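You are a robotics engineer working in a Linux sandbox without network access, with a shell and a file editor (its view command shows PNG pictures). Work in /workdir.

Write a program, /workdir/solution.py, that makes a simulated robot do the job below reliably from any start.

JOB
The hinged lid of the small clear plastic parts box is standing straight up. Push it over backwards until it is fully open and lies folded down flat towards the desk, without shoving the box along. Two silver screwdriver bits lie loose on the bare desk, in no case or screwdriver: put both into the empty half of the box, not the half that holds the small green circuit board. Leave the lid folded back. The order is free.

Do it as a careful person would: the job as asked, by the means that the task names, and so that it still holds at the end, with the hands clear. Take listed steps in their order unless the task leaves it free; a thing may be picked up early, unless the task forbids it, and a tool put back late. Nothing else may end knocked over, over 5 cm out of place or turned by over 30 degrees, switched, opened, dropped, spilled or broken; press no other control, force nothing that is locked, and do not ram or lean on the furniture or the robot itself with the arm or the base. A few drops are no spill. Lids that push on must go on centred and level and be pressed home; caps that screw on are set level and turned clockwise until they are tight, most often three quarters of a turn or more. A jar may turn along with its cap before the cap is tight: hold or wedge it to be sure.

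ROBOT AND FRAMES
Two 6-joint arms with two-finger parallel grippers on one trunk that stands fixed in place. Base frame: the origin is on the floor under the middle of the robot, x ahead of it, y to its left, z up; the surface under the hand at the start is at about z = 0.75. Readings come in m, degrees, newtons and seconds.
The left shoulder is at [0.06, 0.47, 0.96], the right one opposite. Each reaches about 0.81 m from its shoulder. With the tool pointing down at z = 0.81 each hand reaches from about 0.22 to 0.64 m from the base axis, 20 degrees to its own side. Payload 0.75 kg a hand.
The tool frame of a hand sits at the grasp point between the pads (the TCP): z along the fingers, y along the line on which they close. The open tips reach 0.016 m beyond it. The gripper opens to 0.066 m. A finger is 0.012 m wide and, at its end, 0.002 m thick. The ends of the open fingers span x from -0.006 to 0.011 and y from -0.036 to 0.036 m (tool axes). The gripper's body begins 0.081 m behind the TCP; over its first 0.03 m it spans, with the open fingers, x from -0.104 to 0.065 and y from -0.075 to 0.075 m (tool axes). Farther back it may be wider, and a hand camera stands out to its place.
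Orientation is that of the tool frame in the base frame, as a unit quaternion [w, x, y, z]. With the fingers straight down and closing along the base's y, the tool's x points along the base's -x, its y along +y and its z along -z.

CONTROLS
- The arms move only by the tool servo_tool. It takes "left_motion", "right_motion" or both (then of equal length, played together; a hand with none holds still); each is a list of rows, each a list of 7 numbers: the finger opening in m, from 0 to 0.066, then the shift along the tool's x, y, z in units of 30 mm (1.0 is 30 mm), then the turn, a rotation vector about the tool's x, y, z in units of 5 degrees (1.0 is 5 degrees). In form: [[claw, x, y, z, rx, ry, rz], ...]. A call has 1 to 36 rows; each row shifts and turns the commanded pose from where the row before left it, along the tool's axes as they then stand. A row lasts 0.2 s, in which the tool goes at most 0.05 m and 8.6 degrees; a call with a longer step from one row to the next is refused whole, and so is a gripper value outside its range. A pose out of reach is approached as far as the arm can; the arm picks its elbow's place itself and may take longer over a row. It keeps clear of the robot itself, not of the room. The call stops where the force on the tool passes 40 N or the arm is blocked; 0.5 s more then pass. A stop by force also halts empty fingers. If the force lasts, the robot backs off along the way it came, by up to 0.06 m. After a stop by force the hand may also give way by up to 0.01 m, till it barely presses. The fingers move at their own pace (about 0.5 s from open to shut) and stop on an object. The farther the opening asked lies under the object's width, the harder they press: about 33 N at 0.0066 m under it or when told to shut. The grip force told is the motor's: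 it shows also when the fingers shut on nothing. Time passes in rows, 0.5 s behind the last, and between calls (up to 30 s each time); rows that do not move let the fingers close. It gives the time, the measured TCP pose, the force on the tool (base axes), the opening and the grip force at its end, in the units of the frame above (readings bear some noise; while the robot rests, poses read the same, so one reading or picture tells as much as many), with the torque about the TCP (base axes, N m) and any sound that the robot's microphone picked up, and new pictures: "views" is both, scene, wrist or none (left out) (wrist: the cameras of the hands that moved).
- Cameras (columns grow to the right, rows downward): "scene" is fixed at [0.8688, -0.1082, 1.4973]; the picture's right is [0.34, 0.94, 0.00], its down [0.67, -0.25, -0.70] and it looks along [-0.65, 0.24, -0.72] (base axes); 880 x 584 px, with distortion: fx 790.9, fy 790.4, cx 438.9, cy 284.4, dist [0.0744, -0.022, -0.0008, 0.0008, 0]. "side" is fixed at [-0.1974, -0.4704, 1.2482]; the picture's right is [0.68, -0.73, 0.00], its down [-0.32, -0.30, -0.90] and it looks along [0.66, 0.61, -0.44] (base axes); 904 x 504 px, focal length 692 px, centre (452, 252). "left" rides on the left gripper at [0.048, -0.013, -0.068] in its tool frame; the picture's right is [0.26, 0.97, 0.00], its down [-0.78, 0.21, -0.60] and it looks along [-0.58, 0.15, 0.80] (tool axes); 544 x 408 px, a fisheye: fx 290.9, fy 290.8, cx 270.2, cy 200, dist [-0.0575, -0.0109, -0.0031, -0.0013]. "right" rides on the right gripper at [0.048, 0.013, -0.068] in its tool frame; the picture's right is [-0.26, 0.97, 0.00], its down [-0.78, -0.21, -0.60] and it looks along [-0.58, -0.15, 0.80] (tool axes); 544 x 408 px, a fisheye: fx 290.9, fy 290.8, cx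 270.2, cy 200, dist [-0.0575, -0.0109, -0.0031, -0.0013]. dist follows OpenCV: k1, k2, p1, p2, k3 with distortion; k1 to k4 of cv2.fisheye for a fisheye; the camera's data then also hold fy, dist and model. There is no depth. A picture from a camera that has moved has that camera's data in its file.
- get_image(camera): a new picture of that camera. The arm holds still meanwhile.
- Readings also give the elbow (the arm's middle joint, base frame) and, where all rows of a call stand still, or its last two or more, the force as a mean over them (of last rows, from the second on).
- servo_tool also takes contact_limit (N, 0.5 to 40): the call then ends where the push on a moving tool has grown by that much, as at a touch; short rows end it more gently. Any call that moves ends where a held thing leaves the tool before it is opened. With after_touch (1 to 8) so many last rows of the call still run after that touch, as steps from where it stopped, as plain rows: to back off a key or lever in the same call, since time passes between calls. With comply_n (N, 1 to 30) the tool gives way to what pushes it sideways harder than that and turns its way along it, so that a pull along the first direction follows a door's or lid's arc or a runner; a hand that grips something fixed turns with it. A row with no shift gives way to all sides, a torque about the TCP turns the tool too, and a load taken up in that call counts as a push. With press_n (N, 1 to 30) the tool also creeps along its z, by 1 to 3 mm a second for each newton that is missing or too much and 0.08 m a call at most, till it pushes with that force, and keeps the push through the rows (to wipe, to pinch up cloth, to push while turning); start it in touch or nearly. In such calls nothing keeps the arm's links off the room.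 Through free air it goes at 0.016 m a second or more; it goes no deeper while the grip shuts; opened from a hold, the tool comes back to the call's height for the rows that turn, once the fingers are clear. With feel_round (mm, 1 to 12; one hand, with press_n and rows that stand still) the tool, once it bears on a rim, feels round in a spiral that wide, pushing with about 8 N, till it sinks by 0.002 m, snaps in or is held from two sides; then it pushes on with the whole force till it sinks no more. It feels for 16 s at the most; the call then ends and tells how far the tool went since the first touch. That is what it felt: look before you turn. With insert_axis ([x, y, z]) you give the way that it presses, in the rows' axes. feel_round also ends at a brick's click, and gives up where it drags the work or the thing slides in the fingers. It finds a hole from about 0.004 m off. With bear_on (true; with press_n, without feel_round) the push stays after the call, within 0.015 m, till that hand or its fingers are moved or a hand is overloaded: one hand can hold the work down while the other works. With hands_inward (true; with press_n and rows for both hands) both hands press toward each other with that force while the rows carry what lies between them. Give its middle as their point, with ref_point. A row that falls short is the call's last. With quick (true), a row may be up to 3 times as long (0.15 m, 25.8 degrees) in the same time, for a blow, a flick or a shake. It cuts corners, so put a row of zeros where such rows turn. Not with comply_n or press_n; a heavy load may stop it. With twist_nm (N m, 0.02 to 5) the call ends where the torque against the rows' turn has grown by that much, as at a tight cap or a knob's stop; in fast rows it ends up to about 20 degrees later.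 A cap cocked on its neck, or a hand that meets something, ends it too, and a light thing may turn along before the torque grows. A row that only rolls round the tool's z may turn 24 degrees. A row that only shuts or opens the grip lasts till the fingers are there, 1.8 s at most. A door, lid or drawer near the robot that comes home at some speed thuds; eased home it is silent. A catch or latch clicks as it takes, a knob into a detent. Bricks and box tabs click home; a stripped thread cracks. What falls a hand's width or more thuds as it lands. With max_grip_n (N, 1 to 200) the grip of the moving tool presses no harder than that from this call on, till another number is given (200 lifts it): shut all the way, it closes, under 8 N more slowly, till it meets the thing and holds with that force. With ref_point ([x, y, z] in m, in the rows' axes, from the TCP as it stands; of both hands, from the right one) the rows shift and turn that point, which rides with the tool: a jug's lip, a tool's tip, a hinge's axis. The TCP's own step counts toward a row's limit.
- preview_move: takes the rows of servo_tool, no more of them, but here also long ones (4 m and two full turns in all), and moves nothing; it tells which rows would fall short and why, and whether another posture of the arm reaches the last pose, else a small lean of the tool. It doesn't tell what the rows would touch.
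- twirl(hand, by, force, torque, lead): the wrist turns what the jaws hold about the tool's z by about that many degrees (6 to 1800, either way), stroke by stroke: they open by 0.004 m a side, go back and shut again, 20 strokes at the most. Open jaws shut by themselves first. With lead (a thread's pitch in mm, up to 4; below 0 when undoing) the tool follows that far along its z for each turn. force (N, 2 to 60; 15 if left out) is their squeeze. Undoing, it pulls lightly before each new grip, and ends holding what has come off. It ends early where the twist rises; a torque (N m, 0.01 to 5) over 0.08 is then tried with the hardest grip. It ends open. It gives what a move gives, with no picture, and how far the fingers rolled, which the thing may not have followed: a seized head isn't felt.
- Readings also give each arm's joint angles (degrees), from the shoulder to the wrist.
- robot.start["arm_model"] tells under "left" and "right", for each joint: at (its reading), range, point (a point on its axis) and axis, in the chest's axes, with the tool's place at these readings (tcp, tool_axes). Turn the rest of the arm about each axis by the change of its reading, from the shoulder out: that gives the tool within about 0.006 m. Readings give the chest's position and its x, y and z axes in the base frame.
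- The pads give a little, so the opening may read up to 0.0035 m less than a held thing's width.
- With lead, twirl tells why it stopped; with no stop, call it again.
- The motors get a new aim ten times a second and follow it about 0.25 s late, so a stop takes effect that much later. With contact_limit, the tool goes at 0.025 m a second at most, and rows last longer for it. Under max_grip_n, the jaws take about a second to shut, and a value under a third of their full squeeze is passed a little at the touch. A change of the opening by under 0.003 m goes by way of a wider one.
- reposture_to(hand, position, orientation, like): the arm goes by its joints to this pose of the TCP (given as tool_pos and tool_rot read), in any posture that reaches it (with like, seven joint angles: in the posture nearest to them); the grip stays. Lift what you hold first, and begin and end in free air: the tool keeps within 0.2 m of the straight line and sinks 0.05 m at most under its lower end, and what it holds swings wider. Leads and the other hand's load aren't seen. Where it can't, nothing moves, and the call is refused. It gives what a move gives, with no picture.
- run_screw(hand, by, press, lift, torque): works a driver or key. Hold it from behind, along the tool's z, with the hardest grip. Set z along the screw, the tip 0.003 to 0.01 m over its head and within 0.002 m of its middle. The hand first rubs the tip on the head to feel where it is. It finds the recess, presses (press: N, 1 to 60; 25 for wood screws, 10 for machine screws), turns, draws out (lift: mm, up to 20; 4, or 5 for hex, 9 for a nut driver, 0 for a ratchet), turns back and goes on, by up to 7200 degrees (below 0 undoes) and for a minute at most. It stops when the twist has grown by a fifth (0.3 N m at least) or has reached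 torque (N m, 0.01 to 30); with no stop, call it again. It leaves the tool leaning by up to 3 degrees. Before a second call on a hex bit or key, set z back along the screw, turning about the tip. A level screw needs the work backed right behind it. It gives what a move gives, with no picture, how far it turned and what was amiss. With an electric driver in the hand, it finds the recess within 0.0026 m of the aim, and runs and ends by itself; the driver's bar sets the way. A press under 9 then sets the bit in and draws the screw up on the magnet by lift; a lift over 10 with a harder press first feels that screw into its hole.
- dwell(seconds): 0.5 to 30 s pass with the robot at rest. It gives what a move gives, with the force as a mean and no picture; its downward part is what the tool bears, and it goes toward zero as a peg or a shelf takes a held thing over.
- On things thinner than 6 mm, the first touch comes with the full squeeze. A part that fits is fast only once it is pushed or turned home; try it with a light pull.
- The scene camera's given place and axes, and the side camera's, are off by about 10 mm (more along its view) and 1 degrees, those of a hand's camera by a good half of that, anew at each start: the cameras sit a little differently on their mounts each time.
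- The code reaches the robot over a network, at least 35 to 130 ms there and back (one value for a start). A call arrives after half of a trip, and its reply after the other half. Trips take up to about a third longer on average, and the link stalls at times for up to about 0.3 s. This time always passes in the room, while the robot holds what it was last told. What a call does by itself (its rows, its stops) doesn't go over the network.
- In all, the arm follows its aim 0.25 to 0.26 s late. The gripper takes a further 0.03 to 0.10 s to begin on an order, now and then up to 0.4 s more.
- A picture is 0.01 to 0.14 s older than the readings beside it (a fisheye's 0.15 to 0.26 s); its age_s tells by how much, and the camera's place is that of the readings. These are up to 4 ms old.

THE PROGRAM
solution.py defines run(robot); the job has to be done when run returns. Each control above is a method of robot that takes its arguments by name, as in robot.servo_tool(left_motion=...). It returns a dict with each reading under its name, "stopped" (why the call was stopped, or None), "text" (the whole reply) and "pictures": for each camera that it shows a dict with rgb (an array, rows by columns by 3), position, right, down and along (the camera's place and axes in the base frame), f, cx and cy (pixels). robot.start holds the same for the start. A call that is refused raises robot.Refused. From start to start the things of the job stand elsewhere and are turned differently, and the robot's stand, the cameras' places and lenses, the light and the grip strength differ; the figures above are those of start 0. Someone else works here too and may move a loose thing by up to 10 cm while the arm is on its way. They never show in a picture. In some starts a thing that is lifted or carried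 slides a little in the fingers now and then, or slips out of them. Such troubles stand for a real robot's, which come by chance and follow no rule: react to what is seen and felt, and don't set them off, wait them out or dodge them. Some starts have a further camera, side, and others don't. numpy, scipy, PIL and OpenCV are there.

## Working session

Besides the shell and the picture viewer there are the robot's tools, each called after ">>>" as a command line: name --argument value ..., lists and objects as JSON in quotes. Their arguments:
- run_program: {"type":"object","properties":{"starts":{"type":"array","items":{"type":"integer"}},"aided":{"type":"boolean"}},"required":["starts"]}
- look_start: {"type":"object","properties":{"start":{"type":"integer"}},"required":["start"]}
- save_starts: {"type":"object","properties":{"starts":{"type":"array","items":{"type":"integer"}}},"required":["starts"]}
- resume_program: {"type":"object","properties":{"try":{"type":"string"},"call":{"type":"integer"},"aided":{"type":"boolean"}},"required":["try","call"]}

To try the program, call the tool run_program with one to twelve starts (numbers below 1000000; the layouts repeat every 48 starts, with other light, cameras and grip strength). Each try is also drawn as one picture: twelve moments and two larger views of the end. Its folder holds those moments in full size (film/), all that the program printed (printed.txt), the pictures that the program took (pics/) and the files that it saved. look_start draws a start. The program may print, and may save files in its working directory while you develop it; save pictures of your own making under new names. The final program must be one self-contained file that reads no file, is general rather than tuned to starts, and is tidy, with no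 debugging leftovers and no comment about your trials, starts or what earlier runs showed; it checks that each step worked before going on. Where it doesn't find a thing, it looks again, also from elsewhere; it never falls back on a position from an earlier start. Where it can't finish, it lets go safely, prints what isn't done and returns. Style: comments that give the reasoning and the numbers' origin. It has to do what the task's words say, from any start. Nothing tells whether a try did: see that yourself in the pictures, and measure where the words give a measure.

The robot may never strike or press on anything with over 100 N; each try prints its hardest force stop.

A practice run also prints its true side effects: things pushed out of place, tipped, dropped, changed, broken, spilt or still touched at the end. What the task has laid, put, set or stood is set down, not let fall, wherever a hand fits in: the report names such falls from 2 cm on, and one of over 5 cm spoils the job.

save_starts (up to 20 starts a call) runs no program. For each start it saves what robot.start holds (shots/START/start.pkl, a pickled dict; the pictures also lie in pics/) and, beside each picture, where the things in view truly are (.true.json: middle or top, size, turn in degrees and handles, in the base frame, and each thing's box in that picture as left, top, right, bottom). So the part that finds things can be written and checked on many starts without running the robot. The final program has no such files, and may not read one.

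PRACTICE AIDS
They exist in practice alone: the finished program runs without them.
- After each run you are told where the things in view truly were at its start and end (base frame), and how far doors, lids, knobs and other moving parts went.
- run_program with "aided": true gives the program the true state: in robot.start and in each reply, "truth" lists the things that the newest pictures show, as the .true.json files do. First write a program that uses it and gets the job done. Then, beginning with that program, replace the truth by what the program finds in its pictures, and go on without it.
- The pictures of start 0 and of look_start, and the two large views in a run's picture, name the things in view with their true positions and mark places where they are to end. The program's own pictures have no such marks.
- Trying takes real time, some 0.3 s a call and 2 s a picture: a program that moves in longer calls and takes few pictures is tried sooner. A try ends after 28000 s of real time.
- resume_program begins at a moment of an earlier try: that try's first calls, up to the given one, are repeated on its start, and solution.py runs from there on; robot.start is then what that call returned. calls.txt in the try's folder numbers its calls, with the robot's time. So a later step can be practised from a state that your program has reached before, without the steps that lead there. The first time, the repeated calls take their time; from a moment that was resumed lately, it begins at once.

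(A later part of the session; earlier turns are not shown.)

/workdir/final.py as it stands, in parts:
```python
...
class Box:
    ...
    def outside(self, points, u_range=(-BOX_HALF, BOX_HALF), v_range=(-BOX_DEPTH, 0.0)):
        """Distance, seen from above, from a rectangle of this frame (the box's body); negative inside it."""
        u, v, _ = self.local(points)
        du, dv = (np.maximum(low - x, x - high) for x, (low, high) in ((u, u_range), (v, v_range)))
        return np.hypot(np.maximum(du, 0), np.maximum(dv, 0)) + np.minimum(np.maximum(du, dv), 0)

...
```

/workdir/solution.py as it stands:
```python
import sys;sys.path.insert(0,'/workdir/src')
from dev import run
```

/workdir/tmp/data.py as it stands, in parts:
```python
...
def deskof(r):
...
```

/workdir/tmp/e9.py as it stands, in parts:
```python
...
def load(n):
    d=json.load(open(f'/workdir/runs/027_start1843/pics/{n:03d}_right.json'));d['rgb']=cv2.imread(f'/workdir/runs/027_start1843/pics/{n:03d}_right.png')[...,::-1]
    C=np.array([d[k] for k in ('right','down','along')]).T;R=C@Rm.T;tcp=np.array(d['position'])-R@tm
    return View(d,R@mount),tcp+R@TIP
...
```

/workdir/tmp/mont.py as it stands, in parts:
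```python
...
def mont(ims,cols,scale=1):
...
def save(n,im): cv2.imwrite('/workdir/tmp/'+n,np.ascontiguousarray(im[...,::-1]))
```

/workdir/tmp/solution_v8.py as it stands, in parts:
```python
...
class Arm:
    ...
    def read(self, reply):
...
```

```bash
cd /workdir && cat src/p4_plan.py
```

```text
from p3_find import *
from scipy.ndimage import binary_opening, distance_transform_edt, gaussian_filter1d, map_coordinates
from scipy.sparse import coo_matrix
from scipy.sparse.csgraph import dijkstra
# ---8<---

TALL = DESK + 0.1                            # things other than bare wood are taken to be this high
CARRY = DESK + 0.042                         # over the box's walls, yet a bit that slips has not far to fall
FARTHEST = 0.69                              # from the shoulder, with the fingers leaning by 33 degrees

Pose = namedtuple("Pose", "tip yaw lean cost")
Shot = namedtuple("Shot", "arm view tip axes")


def hand_points(opening):
    """Points on the underside of the hand, from the middle of the fingertips (tool frame, from its outline)."""
    points = []
    for back in (0.0, 0.01, 0.02, 0.032, 0.045, 0.056, 0.068, 0.082):        # the fingers widen over 68 mm
        share = min(back / 0.068, 1.0)
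        for x in np.linspace(-0.005 - 0.026 * share, 0.005 + 0.02 * share, 3):
            points += [[x, side * (opening / 2 + 0.002 + 0.025 * share), -back] for side in (-1, 1)]
    for xs, ys, back in ((np.linspace(-0.035, 0.03, 5), np.linspace(-0.075, 0.075, 9), 0.097),      # rail
                         (np.linspace(0.04, 0.065, 3), np.linspace(-0.025, 0.025, 3), 0.084),       # hand camera
                         (np.linspace(-0.107, -0.05, 4), np.linspace(-0.025, 0.025, 3), 0.111)):    # housing opposite
        points += [[x, y, -back] for x in xs for y in ys]
    return np.array(points)


class Desk:
    """Where the desk is bare, as the distance of each spot from the nearest thing other than the box.

    `gaps` counts only things wide enough to be tall, as far as no picture shows wood in their place.
    `room` counts every lead and pin too, as the nearest picture shows them, and the desk's front edge.
    """

    STEP = 0.005

    def __init__(self, shots, box):
        self.shots, self.points = shots, grid(BENCH_MIDDLE, BENCH_HALF, self.STEP, DESK)
        boxed = box.outside(self.points) < 0.012
        bare, spotless, lit = boxed.copy(), np.ones_like(boxed), np.zeros_like(boxed)
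        nearest = np.full(boxed.shape, np.inf)
        for arm, view, tip, axes in shots:
            view = arm.trued(view, tip)
            distance, layers = np.linalg.norm(self.points - view.place, axis=-1), view.sample(self.points)
            wood, near = layers[..., 2] > 0.5, distance < 0.38                       # beyond, a pixel is over 1.3 mm
            bare |= binary_opening(wood & near, np.ones((3, 3)))
            best = near & (distance < nearest) & view.shows(self.points, tip, axes)
            spotless[best], lit[best], nearest[best] = wood[best], layers[best, 3] > 60, distance[best]
        # The floor is of wood too, but darker. The desk begins where 12 cm of it show side by side.
        widths = binary_opening(spotless & lit, np.ones((5, 5))).sum(axis=1) * self.STEP
        self.edge = self.points[np.argmax(widths >= 0.12), 0, 0]
        inland = self.points[..., 0] - self.edge
        things = binary_opening(~bare & (inland > 0.01), np.ones((3, 3)))
        self.gaps = (distance_transform_edt(~things) - distance_transform_edt(things)) * self.STEP
        self.room = np.minimum(distance_transform_edt(boxed | spotless & ~things) * self.STEP, inland - 0.005)

    def gap(self, points):
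        cells = (points[..., :2] - self.points[0, 0, :2]) / self.STEP
        return map_coordinates(self.gaps, np.moveaxis(cells, -1, 0), order=1, mode="nearest")

    def risk(self, points):
        """Cost of having the hand's points low over or beside things of unknown height."""
        beside, above = 0.03 - self.gap(points), TALL + 0.018 - points[..., 2]
        depths = np.clip(np.minimum(beside, above), 0.0, 0.04) / 0.01
        return depths.max() ** 2 + 0.25 * np.sum(depths ** 2)

    def way(self, arm, start, end, box, lid):
        """A way to carry a bit, and whether it may be taken low.

        It keeps over bare wood and off the lid and the board's half, so that a bit that slips can be picked up again.
        """
        points = self.points[::2, ::2]
        from_lid = box.from_lid(points + (CARRY + 0.02 - DESK) * UP, lid) + 0.05 * (lid >= FOLDED)
        gaps = np.minimum(self.gaps[::2, ::2], from_lid)
        shunned = np.minimum(box.outside(points, u_range=(-BOX_HALF, 0.0)),
                             box.outside(points, v_range=(0.0, LID_LENGTH * (lid >= FOLDED))))
        beyond = np.linalg.norm((points - arm.shoulder)[..., :2], axis=-1) > FARTHEST
        cost = (1 + (np.clip(0.06 - np.minimum(gaps, points[..., 0] - self.edge), 0, 0.06) / 0.012) ** 2
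                + (np.clip(0.03 - shunned, 0, 0.03) / 0.008) ** 2 + 500 * beyond).ravel()
        flat = points.reshape(-1, 3)
        index = np.arange(len(flat)).reshape(points.shape[:2])
        pairs = np.hstack([[a.ravel(), b.ravel()] for a, b in (
            (index[1:], index[:-1]), (index[:, 1:], index[:, :-1]),
            (index[1:, 1:], index[:-1, :-1]), (index[1:, :-1], index[:-1, 1:]))])
        weights = cost[pairs].sum(axis=0) * np.linalg.norm(flat[pairs[0]] - flat[pairs[1]], axis=1)
        first, last = (np.linalg.norm((flat - point)[:, :2], axis=1).argmin() for point in (start, end))
        _, towards = dijkstra(coo_matrix((weights, pairs), shape=(len(flat),) * 2), directed=False, indices=last,
                              return_predecessors=True)
        cells = [first]
        while cells[-1] != last:
            cells.append(towards[cells[-1]])
        way = gaussian_filter1d(flat[cells], 1.5, axis=0, mode="nearest")[2:-2:2]
        return list(way) + [end], gaps.ravel()[cells].min() > 0.008


def best_pose(arm, options, opening, desk, clearance, caution=1.0):
    """The cheapest of the options that the arm reaches and that keeps clear of the box, or None.

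    clearance(points) is the distance from the box's parts. The hand is truly up to 6 degrees from where it is
    read, so what is needed grows with the distance from the fingertips: 3 mm there, 12 mm at the rail.
    """
    outline, rated = hand_points(opening), []
    needed = 0.003 + 0.075 * np.linalg.norm(outline, axis=1)
    for option in options:
        axes = attitude(option.yaw, option.lean)
        if arm.stretch(option.tip, axes) > REACH or abs(wrap(option.yaw - arm.bearing(option.tip))) > 160:
            continue
        points = option.tip + outline @ axes.T
        spare = (clearance(points) / needed).min()
        if spare > 1.0:
            cost = option.cost + caution * desk.risk(points) + 4 * max(2.5 - spare, 0.0) ** 2
            rated.append(option._replace(cost=cost))
    for option in sorted(rated, key=lambda option: option.cost):
        if arm.joints_allow(option.tip, option.lean):
            return option
    return None


def leans(yaw, pitches, rolls):
    """(lean, pitch, roll) for the fingers tilted along the hand's heading and across it."""
    return [((pitch * unit(yaw) + roll * unit(yaw + 90))[:2], pitch, roll) for pitch in pitches for roll in rolls]


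def plan_grasp(arm, bit, desk, box, lid, failed=()):
    """A tilt along the bit is harmless; a tilt across it lifts one finger.

    The pads turn a bit that lies up to 30 degrees askew; at 45 they may as well push it out from between them.
    Leaning out of the arm's plane, the hand is up to 1 mm a degree from where it is read.
    `failed` holds the headings with which this bit has been missed, maybe because the hand stood on something.
    """
    options, sideways = [], unit(arm.bearing(bit.place) + 90)[:2]
    for skew in range(-45, 46, 15):
        for yaw in (bit.axis + skew, bit.axis + skew + 180):
            cost = (skew / 30) ** 2 + (skew / 26) ** 4 + 5 * sum(abs(wrap(yaw - other)) < 10 for other in failed)
            options += [Pose(at_height(bit.place, DESK), yaw, lean,
                             cost + (pitch / 12) ** 2 + (roll / 4) ** 2 + (lean @ sideways / 10) ** 2)
                        for lean, pitch, roll in leans(yaw, range(-35, 36, 5), range(-12, 13, 4))]
    return best_pose(arm, options, 0.024, desk, lambda points: box.clearance(points, lid), 1.0 + len(failed))


def plan_place(arm, desk, box, taken):
    """In the empty half, beside what lies there. Facing across the hinge keeps the board in the hand's view.

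    The hand's error changes as it rolls, so it rather keeps the heading from which it has seen the box.
    """
    options, facing = [], yaw_and_lean(arm.axes)[0]
    for u in (0.02, 0.025, 0.038, 0.043):    # off the middle, so that the fingers fit in beside the first bit
        crowding = sum((max(0.014 - abs(other - u), 0.0) / 0.004) ** 2 for other in taken)
        for v in (-0.044, -0.038, -0.032):
            tip = box.point(u, v, FLOOR_Z + 0.004)
            for yaw in (box.yaw + 90, box.yaw - 90):
                cost = crowding + abs(wrap(yaw - facing)) / 180 + u / 0.03       # filled from the divider outwards
                options += [Pose(tip, yaw, lean, cost + (pitch / 14) ** 2 + (roll / 14) ** 2)
                            for lean, pitch, roll in leans(yaw, range(-32, 33, 4), range(-32, 33, 4))
                            if np.hypot(pitch, roll) < 35]
    return best_pose(arm, options, 0.011, desk, lambda points: box.clearance(points, LID_FLAT))


def plan_stopover(giver, taker, desk, box, lid):
    """A roomy spot out of the lid's way where one arm can lay the bit down and the other, or the same, take it up.

    The map is up to 2 cm off, and the bit has to show with bare wood all round it; hence 6 cm of room are asked for.
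    """
    points = desk.points.reshape(-1, 3)
    room = np.minimum(desk.room.ravel() - 0.005, box.outside(points, v_range=(-BOX_DEPTH, LID_LENGTH)))
    for bump in giver.bumps + taker.bumps:
        room = np.minimum(room, np.linalg.norm((points - bump)[:, :2], axis=1) - 0.02)
    giving, taking = (np.linalg.norm((points - arm.shoulder)[:, :2], axis=1) for arm in (giver, taker))
    detour = np.linalg.norm(points - box.hinge, axis=1)
    cost = ((np.clip(0.06 - room, 0, None) / 0.008) ** 2 + (np.clip(giving - 0.62, 0, None) / 0.04) ** 2
            + (np.clip(taking - 0.58, 0, None) / 0.04) ** 2 + (detour / 0.12) ** 2)
    cost[(room < 0.015) | (giving > FARTHEST + 0.02) | (taking > FARTHEST - 0.02) | (detour > 0.27)] = np.inf
    rated = []
    for _ in range(8):
        spot, spot_cost = points[cost.argmin()], cost.min()
        if spot_cost == np.inf:
            break
        cost[np.linalg.norm(points - spot, axis=1) < 0.025] = np.inf
        # Laid pointing at the taker's shoulder, the bit suits a hand that leans outward to reach it.
        options = [Pose(spot + 0.003 * UP, yaw, lean, (pitch / 14) ** 2 + (roll / 14) ** 2)
                   for yaw in (taker.bearing(spot), taker.bearing(spot) + 180)
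                   for lean, pitch, roll in leans(yaw, range(-40, 41, 4), range(-40, 41, 4))
                   if np.hypot(pitch, roll) < 43]
        laying = best_pose(giver, options, 0.011, desk, lambda points: box.clearance(points, lid), 0.25)
        taking = laying and plan_grasp(taker, Bit(spot, laying.yaw, 1.0), desk, box, LID_FLAT)
        if taking:                           # laying a bit down is far less delicate than taking it up
            rated.append(laying._replace(cost=spot_cost + 0.3 * laying.cost + taking.cost))
    return min(rated, key=lambda pose: pose.cost, default=None)
```

```bash
cd /workdir && cat src/p3_find.py
```

```text
from p2_view import *
from collections import namedtuple
from scipy.ndimage import maximum_filter1d
# ---8<---

BIT_Z = DESK + 0.002                         # a bit is a 4 mm hexagon, 26 mm long
BOARD_Z = DESK + 0.005                       # the board measures 44 by 48 mm
FLOOR_Z = DESK + 0.002                       # the box measures 126 by 74 by 22 mm
HINGE_Z = DESK + 0.023
BOX_HALF, BOX_DEPTH, LID_LENGTH = 0.063, 0.075, 0.077
LID_UP, LID_FLAT = 95.0, 170.0               # degrees from shut; the hinge stops at 170
FOLDED = 159.0                               # from above, the pictures give a flat lid's angle to about 10 degrees
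SLIDES = np.arange(-0.003, 0.0031, 0.0005)[:, None, None]        # an edge is sought 3 mm to either side of its place

Bit = namedtuple("Bit", "place axis quality")


class Box:
    """The box's own frame: u along the hinge towards the empty half, v backwards, from the hinge's middle."""

    def __init__(self, board, yaw):
        self.board, self.yaw = board, yaw
        self.u, self.v = unit(yaw), unit(yaw + 90)
        self.hinge = at_height(board + 0.031 * self.u + 0.038 * self.v, HINGE_Z)
        self.empty_half = self.point(0.03, -0.038, FLOOR_Z)

    def point(self, u, v, z):
        return at_height(self.hinge + u * self.u + v * self.v, z)

    def matches(self, other, within=0.025):
        """The same box unmoved, but for the errors of the hands' readings."""
        return apart(self.board, other.board) < within and abs(wrap(self.yaw - other.yaw)) < 20

    def local(self, points):
        return np.moveaxis((points - self.hinge) @ np.array([self.u, self.v, UP]).T, -1, 0)

    def along_lid(self, angle):
        return -np.cos(np.radians(angle)) * self.v + np.sin(np.radians(angle)) * UP

    def outside(self, points, u_range=(-BOX_HALF, BOX_HALF), v_range=(-BOX_DEPTH, 0.0)):
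        """Distance, seen from above, from a rectangle of this frame (the box's body); negative inside it."""
        u, v, _ = self.local(points)
        du, dv = (np.maximum(low - x, x - high) for x, (low, high) in ((u, u_range), (v, v_range)))
        return np.hypot(np.maximum(du, 0), np.maximum(dv, 0)) + np.minimum(np.maximum(du, dv), 0)

    def from_lid(self, points, angle):
        """Distance from the lid or from the space under it, which a hand that comes from above can't get to."""
        (u, v, z), (back, up) = self.local(points), self.along_lid(angle) @ np.array([self.v, UP]).T
        z = np.maximum(z, up * np.clip(v / (back + 1e-9), 0.0, LID_LENGTH))
        along = np.clip(v * back + z * up, 0.0, LID_LENGTH)
        return np.sqrt(np.maximum(np.abs(u) - BOX_HALF, 0.0) ** 2 + (v - along * back) ** 2 + (z - along * up) ** 2)

    def clearance(self, points, angle):
        """Distance from the walls, the divider and the lid at this angle."""
        level = np.minimum(np.abs(self.outside(points)), self.outside(points, (0.0, 0.0)))
        return np.minimum(np.hypot(level, np.maximum(points[..., 2] - HINGE_Z, 0.0)), self.from_lid(points, angle))

    def hides(self, view, point, margin):
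        """Whether the line of sight to a point on the desk runs through the box, whose hinges look like bits."""
        return min(self.outside(view.at_level(point, z)) for z in np.linspace(BIT_Z, HINGE_Z, 4)) < margin


def find_box(view):
    """The box, placed by its green board, or None. The plastic itself hardly shows."""
    points = view.field(BOARD_Z)
    _, greenness, _, brightness = view.sample(points).transpose(2, 0, 1)
    best, best_fill = None, 0.92             # green parts of the drone fill less of their bounding rectangle
    for level in (0.12, 0.18, 0.26):         # glare and the clear lid wash the green out, from 0.6 down to 0.25
        mask = ((greenness > level) & (brightness > 25)).astype(np.uint8)
        mask = cv2.morphologyEx(mask, cv2.MORPH_OPEN, np.ones((3, 3)))
        for contour in cv2.findContours(mask, cv2.RETR_EXTERNAL, cv2.CHAIN_APPROX_SIMPLE)[0]:
            (column, row), size, angle = cv2.minAreaRect(contour)
            if min(size) < 38 or max(size) > 61:     # from 0.1 m, a camera 2 cm too low adds a quarter
                continue
            place = points[0, 0] + [row * 0.001, column * 0.001, 0.0]
            patch = view.sample(grid(place, (0.03, 0.03), 0.001, BOARD_Z, -angle))[..., 1]
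            board, border = patch[10:-10, 10:-10], np.r_[patch[0], patch[-1], patch[:, 0], patch[:, -1]]
            # The end with the holes and the amber tape is the least green, and points at the empty half.
            ends = [end.mean() for end in (board[-15:, 8:-8], board[8:-8, -15:], board[:15, 8:-8], board[8:-8, :15])]
            green = np.percentile(board, 75)
            fill = cv2.contourArea(cv2.convexHull(contour)) / np.prod(size)
            if fill > best_fill and np.median(border) < 0.3 * green and np.diff(np.sort(ends))[0] > 0.12 * green:
                best, best_fill = Box(place, wrap(90 * np.argmin(ends) - angle)), fill
    return best


def grey_excess(layers):
    """How much greyer than its surroundings each point of a 1 mm grid is."""
    grey = np.where(layers[..., 3] < 1, 0.4, layers[..., 0])
    ground = cv2.medianBlur(np.clip(grey * 250 + 100, 0, 255).astype(np.uint8), 21) / 250.0 - 0.4
    return cv2.GaussianBlur(grey - np.minimum(ground, 0.15), (0, 0), 0.8)


def find_bits(view):
    """Steel-grey strips of a bit's size with bare wood all round, the clearest first."""
    points = view.field(BIT_Z)
    layers = view.sample(points)
    excess, found = grey_excess(layers), []
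    for level in (0.04, 0.06, 0.09, 0.13, 0.18):
        _, labels, boxes, _ = cv2.connectedComponentsWithStats((excess > level).astype(np.uint8))
        for label in np.flatnonzero((boxes[:, 4] > 35) & (boxes[:, 2:4].max(axis=1) < 37)):
            left, top, wide, high = boxes[label, :4]
            window = np.s_[max(top - 8, 0):top + high + 8, max(left - 8, 0):left + wide + 8]
            blob = labels[window] == label
            gap = cv2.distanceTransform((~blob).astype(np.uint8), cv2.DIST_L2, 3)
            ring = (gap > 2.5) & (gap < 7)
            spots, near = points[window][blob], layers[window]
            axis = np.linalg.eigh(np.cov(spots[:, :2].T))[1][:, 1]
            length = np.ptp(spots[:, :2] @ axis) * 1000 + 1
            width = blob.sum() / length
            peak, clutter = np.percentile(excess[window][blob], 90), np.percentile(excess[window][ring], 95)
            # Sizes count at about half the peak, less any glint. Black things are grey too, but far darker than wood.
            if (0.25 * min(peak, 0.2) < level < 0.62 * peak and 17 < length < 34 and width < 7 and clutter < 0.45 * peak
                    and near[ring, 2].mean() > 0.85 and near[blob, 3].mean() > 0.72 * near[ring, 3].mean()):
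                quality = min(peak, 0.22) - 2.5 * max(clutter, 0) - 0.006 * abs(length - 26) - 0.02 * max(width - 5, 0)
                found.append(Bit(spots.mean(axis=0), heading(axis), quality))
    bits = []
    for bit in sorted(found, key=lambda bit: -bit.quality):
        if bit.quality > 0.02 and all(apart(bit.place, other.place) > 0.008 for other in bits):
            bits.append(bit)
    return bits


def loose_bits(view, box):
    """The bits that lie on the desk, outside the box; the box is taken from this same picture if it shows it."""
    here = find_box(view)
    return [bit for bit in find_bits(view) if not (here or box).hides(view, bit.place, 0.007 if here else 0.015)]


def trace_bit(view, bit):
    """Finds a bit again from close by, within 8 mm of where it was. Returns it and its thick end, or (None, 0).

    Only 15 mm of a bit are hexagon; the fingers can't hold the 2 mm neck. Glints make the neck look as grey
    as the shank, so the ends are told by how far apart their two edges lie: the shank's about 1 mm more.
    The thick end is given as that difference in mm, positive if it lies along the bit's heading.
    """
    step = 0.00025
    bar = cv2.GaussianBlur(np.pad(np.ones((105, 13), np.float32), 12), (0, 0), 2.0)
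    fits = []
    for axis in bit.axis + np.arange(-12, 13, 3):
        points = grid(bit.place, (0.024, 0.0125), step, bit.place[2], axis)
        grey = view.sample(points)[..., 0]
        excess = np.clip(grey - np.median(grey), 0.0, 0.2)
        _, score, _, (column, row) = cv2.minMaxLoc(cv2.matchTemplate(excess, bar, cv2.TM_CCOEFF_NORMED))
        fits.append(Bit(points[row + bar.shape[0] // 2, column + bar.shape[1] // 2], axis, score))
    bit = max(fits, key=lambda fit: fit.quality)
    brightness = view.sample(grid(bit.place, (0.012, 0.008), 0.001, bit.place[2], bit.axis))[..., 3]
    # Steel is as bright as the wood or brighter; a black pin of the same size has 0.6 of that.
    if bit.quality < 0.6 or brightness[:, 7:10].mean() < 0.72 * np.median(brightness):
        return None, 0.0
    red, _, blue = np.log(view.sample(grid(bit.place, (0.01, 0.0035), step, bit.place[2], bit.axis), view.rgb) + 6.0).T
    widths = []
    for end in (np.s_[:, :26], np.s_[:, -26:]):
        edges = np.diff(cv2.GaussianBlur((red - blue)[end], (9, 1), 2.0), axis=0) ** 2
        edges = (edges / (edges.max(axis=0) + 1e-12)).mean(axis=1)
        edges, across = np.maximum(edges - np.percentile(edges, 15), 1e-6), np.arange(len(edges)) * step * 1000
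        widths.append(2 * np.average(np.abs(across - np.average(across, weights=edges)), weights=edges))
    return bit, widths[1] - widths[0]


def grey_strips(view, points, allowed, least):
    """Up to two strips that might be bits, on a 0.5 mm grid: for places where no ring of bare wood is to be had."""
    layers = view.sample(points)
    grey, brightness = layers[..., 0], layers[..., 3]
    excess = np.clip(grey - np.median(grey), 0.0, 0.2)
    allowed = allowed & (cv2.erode(brightness, np.ones((5, 5))) > 0.45 * np.median(brightness))     # not a black lead
    # The box's edges show as grey lines too, but they run on for 35 mm and more.
    spread = cv2.dilate(excess, np.ones((3, 3)))
    excess -= np.minimum(excess, np.maximum(*(cv2.morphologyEx(spread, cv2.MORPH_OPEN, np.ones(shape))
                                              for shape in ((1, 71), (71, 1)))))
    found = []
    for _ in range(2):
        fits = []
        for angle in range(0, 180, 10):
            bar = cv2.fillConvexPoly(np.zeros((49, 49), np.float32),
                                     np.int32(np.round(cv2.boxPoints(((24, 24), (40, 2), angle)))), 1.0)
            strip = cv2.filter2D(excess, -1, bar / bar.sum())
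            # A bit has clear ground on both sides: 4 mm off, or 8 mm off if the other bit lies against it.
            across = unit(angle + 90)[1::-1]
            sides = [np.minimum(*(np.roll(strip, np.int32(side * gap * across), (0, 1)) for gap in (8, 16)))
                     for side in (-1, 1)]
            _, score, _, spot = cv2.minMaxLoc((strip - np.maximum(*sides)) * allowed)
            fits.append((score, spot, angle))
        score, spot, angle = max(fits)
        if score < least:
            break
        found.append(Bit(points[spot[::-1]], heading(points[0, 1] - points[0, 0]) - angle, score))
        cv2.fillConvexPoly(excess, np.int32(cv2.boxPoints((spot, (72, 12), angle))), 0.0)
    return found


def bits_inside(view, box):
    """How far from the divider each bit in the empty half lies, in a picture from above it."""
    points = grid(box.empty_half, (0.045, 0.05), 0.0005, FLOOR_Z + 0.002, box.yaw)
    floor = box.outside(points, (0.02, BOX_HALF - 0.02), (0.02 - BOX_DEPTH, -0.026)) < 0.018      # less its corners
    floor &= np.abs(box.local(view.at_level(points, HINGE_Z))[1]) > 0.005                           # and the hinge
    return [box.local(bit.place)[0] for bit in grey_strips(view, points, floor, 0.06)]


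def bits_by_clutter(view, box, point):
    """Bits within 5 cm of a point that lie too close to something else for find_bits."""
    points = grid(point, (0.065, 0.065), 0.0005, BIT_Z, box.yaw)
    allowed = (np.linalg.norm(points - at_height(point, BIT_Z), axis=-1) < 0.05) & (box.outside(points) > 0.002)
    return grey_strips(view, points, allowed, 0.07)


def pale_lines(view):
    """Thin lines that are paler and greyer than what lies beside them: the edges of the clear plastic."""
    shade = view.layers[..., 0] + 0.5 * np.log(view.layers[..., 3] + 20.0)
    return np.clip(cv2.GaussianBlur(shade, (0, 0), 0.7) - cv2.GaussianBlur(shade, (0, 0), 2.0), -0.03, 0.03)


def align_box(views, box):
    """Turns the box's frame to fit its rim. The board is small and lies loose, so it may be 10 degrees askew."""
    pictures, shares = [(view, pale_lines(view)) for view in views], np.linspace(-0.9, 0.9, 60)[None, :, None]

    def match(box):
        sides = [(BOX_HALF, box.u), (BOX_DEPTH / 2, box.v)]
        edges = [box.point(0.0, -BOX_DEPTH / 2, HINGE_Z) + sense * (out + SLIDES) * outward + shares * half * along
                 for (out, outward), (half, along) in (sides, sides[::-1]) for sense in (-1, 1)]
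        return sum(view.sample(edge, lines).mean(axis=1).max() for view, lines in pictures for edge in edges)

    return max((Box(box.board, box.yaw + turn) for turn in np.arange(-10.0, 10.1, 0.5)), key=match)


def lid_angle(views, box, expected):
    """The angle at which the lid's three free edges best match thin pale lines in the pictures.

    The true angle scores about 0.1 and other lines up to 0.07; a close call goes to the angle that is expected.
    """
    angles, shares, matches = np.arange(46.0, 181.0), np.linspace(0.0, 1.0, 60)[None, :, None], []
    for view in views:
        lines = pale_lines(view)
        for angle in angles:
            along = box.along_lid(angle)
            edges = [(LID_LENGTH + SLIDES) * along + (2 * shares - 1) * (BOX_HALF - 0.004) * box.u]
            edges += [(0.012 + shares * (LID_LENGTH - 0.016)) * along + side * (BOX_HALF + SLIDES) * box.u
                      for side in (-1, 1)]
            matches.append([view.sample(box.hinge + edge, lines).mean(axis=1).max() for edge in edges])
    # Each edge may be 3 mm and 2 degrees off by itself, as the box's place is not known any better.
    scores = maximum_filter1d(np.reshape(matches, (len(views), len(angles), 3)), 5, axis=1).sum(axis=(0, 2))
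    best = np.argmax(scores + 0.015 * (np.abs(angles - expected) < 20))
    peak = np.maximum(scores - 0.8 * scores[best], 1e-9) * (np.abs(angles - angles[best]) < 20)
    return min(float(np.average(angles, weights=peak)), LID_FLAT)
```

```bash
cd /workdir && cat src/p2_view.py && cat tmp/data.py tmp/mont.py && ls runs/033_start332 runs/033_start332/pics | head -80
```

```text
from p1_motion import *
import copy
# ---8<---

BENCH_MIDDLE, BENCH_HALF = np.array([0.47, 0.0, DESK]), (0.32, 0.6)      # all of the desk that a hand can get to

# Outline of a fingertip as the hand camera sees it: outer edge, near corner, far corner, inner edge (tool frame).
FINGER_OUTLINE = np.array([[0.0155, 0.009, -0.009], [0.008, 0.0, 0.016], [-0.002, 0.0, 0.016],
                           [-0.0115, 0.0025, -0.009]])


def grid(centre, half, step, z, yaw=0.0):
    """Level grid of points; its rows follow one another along heading `yaw`, its columns to the left of that."""
    along, across = (np.arange(-round(size / step), round(size / step) + 1) * step for size in half)
    return at_height(centre, z) + along[:, None, None] * unit(yaw) + across[None, :, None] * unit(yaw + 90)


def colours(rgb):
    """Four layers: how much greyer than the desk a pixel is, how much greener, whether it is bare wood, how bright.

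    Ratios of the channels don't change with light and shade, and taking them against the desk's own removes
    the camera's colour cast. In log(red / blue), steel is 0.15 to 0.3 greyer than the wood.
    """
    red, green, blue = np.log(rgb + 6.0).transpose(2, 0, 1)
    warm, yellow = red - blue, green - blue
    clipped = rgb > 250
    brown = (warm > 0.15) & (yellow > 0.35 * warm) & (yellow < 0.95 * warm) & (green > np.log(70)) & ~clipped[..., 0]
    if brown.sum() > 500:                    # lamplight makes grey things brown too, but the wood is the warmest
        brown &= np.abs(warm - np.percentile(warm[brown], 85)) < 0.12
    desk_warm, desk_yellow = (np.median(warm[brown]), np.median(yellow[brown])) if brown.sum() > 500 else (0.4, 0.24)
    less_warm, less_yellow = desk_warm - warm, desk_yellow - yellow
    # Under the lamp red clips first: then green against blue tells (0.6 as strongly); after green, only white does.
    grey = np.where(clipped[..., 0], np.minimum(less_warm, less_yellow / 0.6), less_warm)
    glare = cv2.medianBlur(rgb[..., 1].astype(np.uint8), 31) > 236
    grey[glare & clipped[..., 1] & ~clipped[..., 2]] = 0.0
    greenness = np.where(clipped[..., 0], 0.0, less_warm - less_yellow)
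    grey, greenness = (cv2.GaussianBlur(layer, (0, 0), 0.7) for layer in (grey, greenness))
    wood = (np.abs(grey) < 0.12) & (np.abs(greenness) < 0.1) & (green > np.log(45))
    return np.dstack([grey, greenness, wood, rgb.mean(axis=2)]).astype(np.float32)


class View:
    """A picture with its camera: maps between points in the base frame and pixels."""

    def __init__(self, picture, shift=(0.0, 0.0, 0.0)):
        self.rgb = np.asarray(picture["rgb"], np.float32)
        self.place = np.array(picture["position"]) + shift
        self.axes = Rotation.from_matrix([picture["right"], picture["down"], picture["along"]]).as_matrix()
        self.focal = np.array([picture["f"], picture.get("fy", picture["f"])])
        self.centre = np.array([picture["cx"], picture["cy"]])
        self.fisheye = picture.get("model") == "fisheye"
        self.dist = np.r_[picture.get("dist", []), np.zeros(5)]
        self.layers = colours(self.rgb)

    def pixels(self, points):
        """Where points show. Those far off the lens's axis, where its formula folds over, go off the picture."""
        x, y, z = np.moveaxis((np.asarray(points) - self.place) @ self.axes.T, -1, 0)
        radius = np.hypot(x, y) + 1e-9
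        angle, d = np.arctan2(radius, z), self.dist
        if self.fisheye:
            bent = angle * np.polyval([d[3], d[2], d[1], d[0], 1.0], angle ** 2)
            flat, seen = np.stack([x, y], -1) * (bent / radius)[..., None], angle < 1.0
        else:
            x, y = x / z, y / z
            r2 = x * x + y * y
            gain = np.polyval([d[4], d[1], d[0], 1.0], r2)
            flat = np.stack([x * gain + 2 * d[2] * x * y + d[3] * (r2 + 2 * x * x),
                             y * gain + 2 * d[3] * x * y + d[2] * (r2 + 2 * y * y)], -1)
            seen = angle < 0.9
        return np.where(seen[..., None], flat * self.focal + self.centre, -100.0)

    def sample(self, points, image=None):
        """The layers' (or another image's) values at a grid of points; zero where the picture doesn't show them."""
        where = self.pixels(points).astype(np.float32)
        return cv2.remap(self.layers if image is None else image, where[..., 0], where[..., 1], cv2.INTER_LINEAR)

    def field(self, z):
        """A 1 mm grid over the part of the desk that this camera shows sharply enough."""
        if not self.fisheye:
            return grid(BENCH_MIDDLE, BENCH_HALF, 0.001, z)
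        height = self.place[2] - z
        return grid(self.place + 0.8 * height * self.axes[2], (0.85 * max(height, 0.13) + 0.02,) * 2, 0.001, z)

    def shows(self, points, tip, axes):
        """Whether points are in the picture, and seen in front of the hand's open fingertips or between them."""
        x, y, _ = np.moveaxis((self.at_level(points, tip[2]) - tip) @ axes, -1, 0)
        framed = self.sample(points, np.ones_like(self.rgb[..., 0])) > 0.99
        return framed & ((x > 0.014) | (np.abs(y) < OPEN / 2 - 0.008))

    def turned(self, pivot, turn):
        """The same picture, its camera turned about a point."""
        view = copy.copy(self)
        view.place, view.axes = pivot + turn.apply(self.place - pivot), turn.apply(self.axes)
        return view

    def at_level(self, points, z):
        """Where the lines of sight to points cross the height z."""
        return self.place + (points - self.place) * (z - self.place[2]) / (points[..., 2:] - self.place[2])


def finger_shift(pictures, tcp, axes):
    """How far the hand camera sits from its given place (tool frame), found from the open fingertips.

    The camera's mount is off by some 5 mm, more than a bit is wide. The fingers stay put in its pictures
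    while the desk passes behind them, so in the brightest value of each pixel they alone are dark.
    """
    view = View(pictures[-1])
    bright = np.log(np.max([np.mean(picture["rgb"], axis=2) for picture in pictures], axis=0) + 20.0)
    apexes, found = [], []
    for side in (-1.0, 1.0):
        outline = tcp + (FINGER_OUTLINE + [0.0, OPEN / 2, 0.0]) * [1.0, side, 1.0] @ axes.T
        corners = view.pixels(outline)
        wedge = np.zeros((101, 101), np.uint8)
        cv2.fillPoly(wedge, [np.round((corners - corners[1] + 50) * 16).astype(np.int32)], 1, shift=4)
        rim = cv2.morphologyEx(wedge, cv2.MORPH_GRADIENT, cv2.getStructuringElement(cv2.MORPH_ELLIPSE, (7, 7)))
        rim = rim * (np.hypot(*np.mgrid[-50:51, -50:51]) < 30)
        inside, outside = rim * wedge, rim * (1 - wedge)
        contrast = cv2.filter2D(bright, -1, outside / outside.sum() - inside / inside.sum())
        rows, columns = np.indices(contrast.shape)
        contrast[np.hypot(columns - corners[1, 0], rows - corners[1, 1]) > 55] = -1.0
        apexes.append(outline[1])
        found.append(np.unravel_index(contrast.argmax(), contrast.shape)[::-1])
    fit = least_squares(lambda shift: (view.pixels(apexes - axes @ shift) - found).ravel(), np.zeros(3), x_scale=1e-3)
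    # The mount is off by 6 mm or so along each axis; four times that, or a poor fit, means the tips weren't seen.
    return fit.x if np.abs(fit.x).max() < 0.025 and np.abs(fit.fun).max() < 4.0 else None
import sys;sys.path[:0]=['/workdir/tmp','/workdir/src','/workdir']
from mont import *
from p2_view import *
def load007():
    out=[]
    for s in (7,13,18,25,26,29):
        L=pickle.load(open(f'/workdir/runs/007_start{s}/log.pkl','rb'))
        T={}
        for e in L:
            for t in e['truth']: T.setdefault(t['name']+('*' if 'top' in t and 'box' in t['name'] else ''),t)
        for side in ('left','right'):
            E=[e for e in L if e['side']==side and e['tag']=='survey']
            sh=finger_shift([e['pic'] for e in E],E[-1]['tcp'],E[-1]['axes'])
            for e in L:
                if e['side']==side:
                    e['view']=View(e['pic'],e['axes']@sh);e['s']=s;e['T']=T;out.append(e)
    return out
import glob
def loadrun(d):
    P=pickle.load(open(d+'/pics.pkl','rb'))
    mounts={p['cam']:p['mount'] for p in P if p['mount'] is not None}
    for i,p in enumerate(P):
        p['pic']['rgb']=cv2.imdecode(p['pic']['rgb'],1);p['i']=i;p['run']=d.split('/')[-1]
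        p['shift']=p['pose'][1]@mounts[p['cam']] if p['cam'] in mounts else np.zeros(3)
    return P
def view(p): return View(p['pic'],p['shift'])
def deskof(r):
    import p4_plan as Q
    class R: pass
    P=loadrun('/workdir/runs/'+r);rob=R();rob.start=pickle.load(open('/workdir/shots/0/start.pkl','rb'))
    A={s:Arm(rob,s) for s in ('left','right')}
    for s in A: A[s].tilt=next((p['tilt'] for p in P if p['cam']==s and np.any(p['tilt'])),np.zeros(3))
    S=[p for p in P if p['stack'][-1]=='survey' and p['cam']!='scene'][:16]
    shots=[Q.Shot(A[p['cam']],view(p),p['pose'][0]+p['pose'][1]@TIP,p['pose'][1]) for p in S]
    V=[s.arm.trued(s.view,s.tip) for s in shots]
    box=min([(np.linalg.norm(b.board-v.place),b) for v in V if (b:=Q.find_box(v))],key=lambda x:x[0])[1]
    return P,V,[(s.tip,s.axes) for s in shots],box,Q.Desk(shots,box)
import pickle,sys,cv2,numpy as np
def mont(ims,cols,scale=1):
    ims=[cv2.resize(i,None,fx=scale,fy=scale,interpolation=cv2.INTER_AREA if scale<1 else cv2.INTER_CUBIC) for i in ims]
    h=max(i.shape[0] for i in ims);w=max(i.shape[1] for i in ims)
    rows=(len(ims)+cols-1)//cols
    o=np.zeros((rows*h,cols*w,3),np.uint8)
    for k,i in enumerate(ims):
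        if i.ndim==2:i=np.dstack([i]*3)
        o[k//cols*h:k//cols*h+i.shape[0],k%cols*w:k%cols*w+i.shape[1]]=i
    return o
def save(n,im): cv2.imwrite('/workdir/tmp/'+n,np.ascontiguousarray(im[...,::-1]))
runs/033_start332:
calls.txt
dev.txt
film
film.png
pics
pics.pkl
printed.txt
solution.py

runs/033_start332/pics:
000_left.json
000_left.png
000_right.json
000_right.png
000_scene.json
000_scene.png
000_side.json
000_side.png
003_left.json
003_left.png
006_left.json
006_left.png
008_left.json
008_left.png
010_left.json
010_left.png
013_left.json
013_left.png
015_left.json
015_left.png
017_left.json
017_left.png
020_left.json
020_left.png
024_right.json
024_right.png
026_right.json
026_right.png
028_right.json
028_right.png
031_right.json
031_right.png
033_right.json
033_right.png
035_right.json
035_right.png
038_right.json
038_right.png
040_right.json
040_right.png
043_right.json
043_right.png
045_right.json
045_right.png
048_right.json
048_right.png
050_right.json
050_right.png
052_right.json
052_right.png
055_right.json
055_right.png
057_right.json
057_right.png
071_right.json
071_right.png
073_right.json
073_right.png
077_left.json
077_left.png
081_left.json
081_left.png
083_left.json
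083_left.png
085_left.json
085_left.png
094_left.json
094_left.png
107_right.json
```

```bash
cd /workdir && cat > tmp/w1.py <<'E'
from data import *
import p4_plan as Q
P,V,TA,box,desk=deskof('033_start332')
class R: pass
rob=R();rob.start=pickle.load(open('/workdir/shots/0/start.pkl','rb'))
arm=Arm(rob,'left')
way,low=desk.way(arm,np.array([0.551,0.2506,0.79]),np.array([0.3931,-0.0415,0.79]),box,170.)
print(box.board,box.yaw,low)
g=np.clip(desk.gaps/0.08,0,1)*255
im=np.dstack([g]*3).astype(np.uint8)
pts=desk.points
im[box.outside(pts,u_range=(-0.063,0))<0]=(0,160,0)
im[box.outside(pts,u_range=(0,0.063))<0]=(0,160,255)
im[box.outside(pts,v_range=(0,0.077))<0]=(200,200,0)
im[np.linalg.norm((pts-arm.shoulder)[...,:2],axis=-1)>0.69]//=2
for w in way:
    c=np.round((w[:2]-pts[0,0,:2])/0.005).astype(int); im[c[0],c[1]]=(255,0,0)
im=im[::-1,::-1]
a=mont([im],1,4)
b=mont([P[i]['pic']['rgb'] for i in (31,33)],2,0.88)
save('a.png',mont([a,b],1))
E
cd tmp && python w1.py
```

```text
[ 0.45086268 -0.03662496  0.755     ] -165.96376037597656 True
```

View /workdir/tmp/a.png

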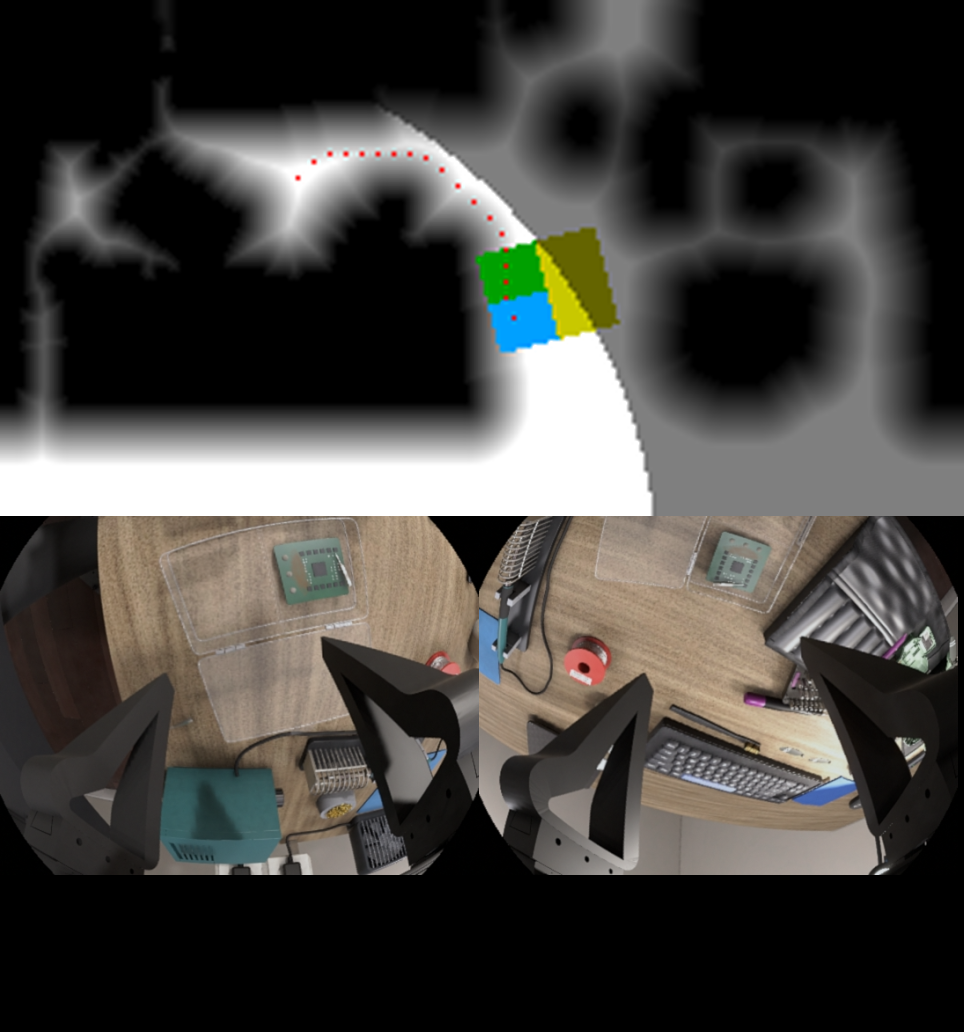

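```bash
cd /workdir && ls runs | wc -l; for r in runs/0{1,2,3}*; do if [ -f $r/printed.txt ]; then s=$(grep -E "Setback" $r/printed.txt | grep -v INJECT | grep -E "slip|left the|leaves" | cut -c1-150 | tr '\n' '|'); [ -n "$s" ] && echo "$r: $s"; fi; done | tail -40; echo; cat runs/0{2,3}*/printed.txt | grep Setback | grep -v INJECT | cut -c1-70 | sort | uniq -c | sort -rn | head -20; ls -d runs/0{2,3}* | wc -l
```

```text
175
runs/031_start10114: Setback: the left arm stopped: stopped in row 33 (left hand): the held thing left the tool; the commanded pose is now the measured one.|
runs/031_start926699: Setback: the right arm stopped: stopped in row 2 (right hand): the held thing left the tool; the commanded pose is now the measured one.|

     14 Setback: the box is no longer where it was.
      7 Setback: the bit is no longer where it was.
      5 Setback: the fingers missed the bit.
      3 Setback: the hand doesn't fit over the bit.
      2 Setback: the right arm stopped: stopped in row 1 (right hand): the for
      2 Setback: a finger came down on something beside the bit.
      1 Setback: the right arm stopped: stopped in row 2 (right hand): the hel
      1 Setback: the right arm stopped: stopped in row 2 (right hand): the for
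      1 Setback: the left arm stopped: stopped in row 33 (left hand): the held
      1 Setback: the box is not in sight.
113
```

```bash
cd /workdir && echo '{}' > src/faults.json && python build.py && cp solution.py tmp/solution_v9.py && rm -rf tmp/src_v9 && cp -r src tmp/src_v9 && wc -l solution.py && awk 'length>120' solution.py | wc -l && python -c "import ast;ast.parse(open('solution.py').read())" && head -30 solution.py && grep -nE "open\(|pickle|truth|dev|print\(" solution.py; diff tmp/solution_v8.py solution.py | head -90
```

```text
1297 solution.py
0
"""Folds the parts box's lid back and puts the two loose screwdriver bits into the box's empty half.

Everything is found in the hand cameras' pictures: the box by its green board, the bits as steel-grey strips on
bare wood. The program looks, does the next thing that is still to be done, checks it, and looks again.
"""
import copy
from collections import namedtuple

import cv2
import numpy as np
from scipy.ndimage import binary_opening, distance_transform_edt, gaussian_filter1d, map_coordinates, maximum_filter1d
from scipy.optimize import least_squares
from scipy.sparse import coo_matrix
from scipy.sparse.csgraph import dijkstra
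from scipy.spatial.transform import Rotation

# ==== Motion

DESK = 0.75                                  # height of the desk top, from the task
UP = np.array([0.0, 0.0, 1.0])
FINGERS_DOWN = np.diag([-1.0, 1.0, -1.0])    # tool axes with the fingers straight down
TIP = np.array([0.003, 0.0, 0.016])          # middle of the fingers' ends, tool frame
WRIST = np.array([0.0, 0.0, -0.2])           # wrist centre, tool frame (arm model)
REACH = 0.575                                # of 0.606; with a straighter elbow its friction reads as 40 N at the hand
OPEN = 0.066
PINCH = 0.0025                               # 7 N on a 4 mm bit (5 N a mm); a full squeeze shoots it out of the tips
TRAVEL = 0.885                               # tip height that clears the upright lid (0.85) and the clutter


class Trouble(Exception):
1274:            print(f"Setback: {trouble}.")
1293:        print(f"Not done: {'; '.join(undone)}." if undone else "Done: the lid lies flat and both bits are in the box.")
625c625
<     """Turns the box's frame to fit its rim. The small board gives the heading to 4 degrees: 6 mm at the lid's edge."""
---
>     """Turns the box's frame to fit its rim. The board is small and lies loose, so it may be 10 degrees askew."""
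634c634
<     return max((Box(box.board, box.yaw + turn) for turn in np.arange(-6.0, 6.1, 0.5)), key=match)
---
>     return max((Box(box.board, box.yaw + turn) for turn in np.arange(-10.0, 10.1, 0.5)), key=match)
961c961
<     def look_inside(self, arm):
---
>     def look_inside(self, arm, expected):
968c968
<             if len(self.inside) >= self.delivered:
---
>             if len(self.inside) >= expected:
970a971,978
>     def slipped_into_box(self, arm, lead):
>         """Whether a bit that the fingers lost over the box, or close by it, shows in the empty half."""
>         if lead.quality != CERTAIN or not self.lid_down() or self.box.outside(lead.place) > 0.03:
>             return False
>         self.over_box(arm)
>         self.look_inside(arm, self.delivered + 1)
>         return len(self.inside) > self.delivered
> 
1146a1155,1157
>         if self.slipped_into_box(arm, lead):
>             self.delivered += 1
>             return
1161,1164d1171
<         elif lead.quality == CERTAIN and self.lid_down() and box.outside(lead.place) < 0.03:
<             self.over_box(arm)               # it may have slipped out of the fingers into the box
<             self.look_inside(arm)
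<             self.delivered += len(self.inside) > self.delivered
1212,1218c1219,1229
<         ahead = unit(pose.yaw)               # the board is in view when the fingers point 5 mm beyond its middle
<         beyond = 0.005 - (CARRY - BOARD_Z) * np.tan(np.radians(pose.lean @ ahead[:2]))
<         self.carry(arm, pose._replace(tip=self.box.point(0.026, -0.038, CARRY) + beyond * ahead))
<         self.box = self.box_from_close(arm)
<         pose = plan_place(arm, self.desk, self.box, self.inside)
<         if pose is None:
<             return self.lay_aside(arm)
---
>         for _ in range(3):
>             ahead = unit(pose.yaw)           # the board is in view when the fingers point 5 mm beyond its middle
>             beyond = 0.005 - (CARRY - BOARD_Z) * np.tan(np.radians(pose.lean @ ahead[:2]))
>             self.carry(arm, pose._replace(tip=self.box.point(0.026, -0.038, CARRY) + beyond * ahead))
>             self.box = self.box_from_close(arm)
>             pose = plan_place(arm, self.desk, self.box, self.inside)
>             if pose is None:
>                 return self.lay_aside(arm)
>             # The hand's error changes as it turns, so any more than a slight turn calls for another look.
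>             if Rotation.from_matrix(arm.axes.T @ attitude(pose.yaw, pose.lean)).magnitude() < np.radians(15):
>                 break
1221c1232
<         self.look_inside(arm)
---
>         self.look_inside(arm, self.delivered)
```

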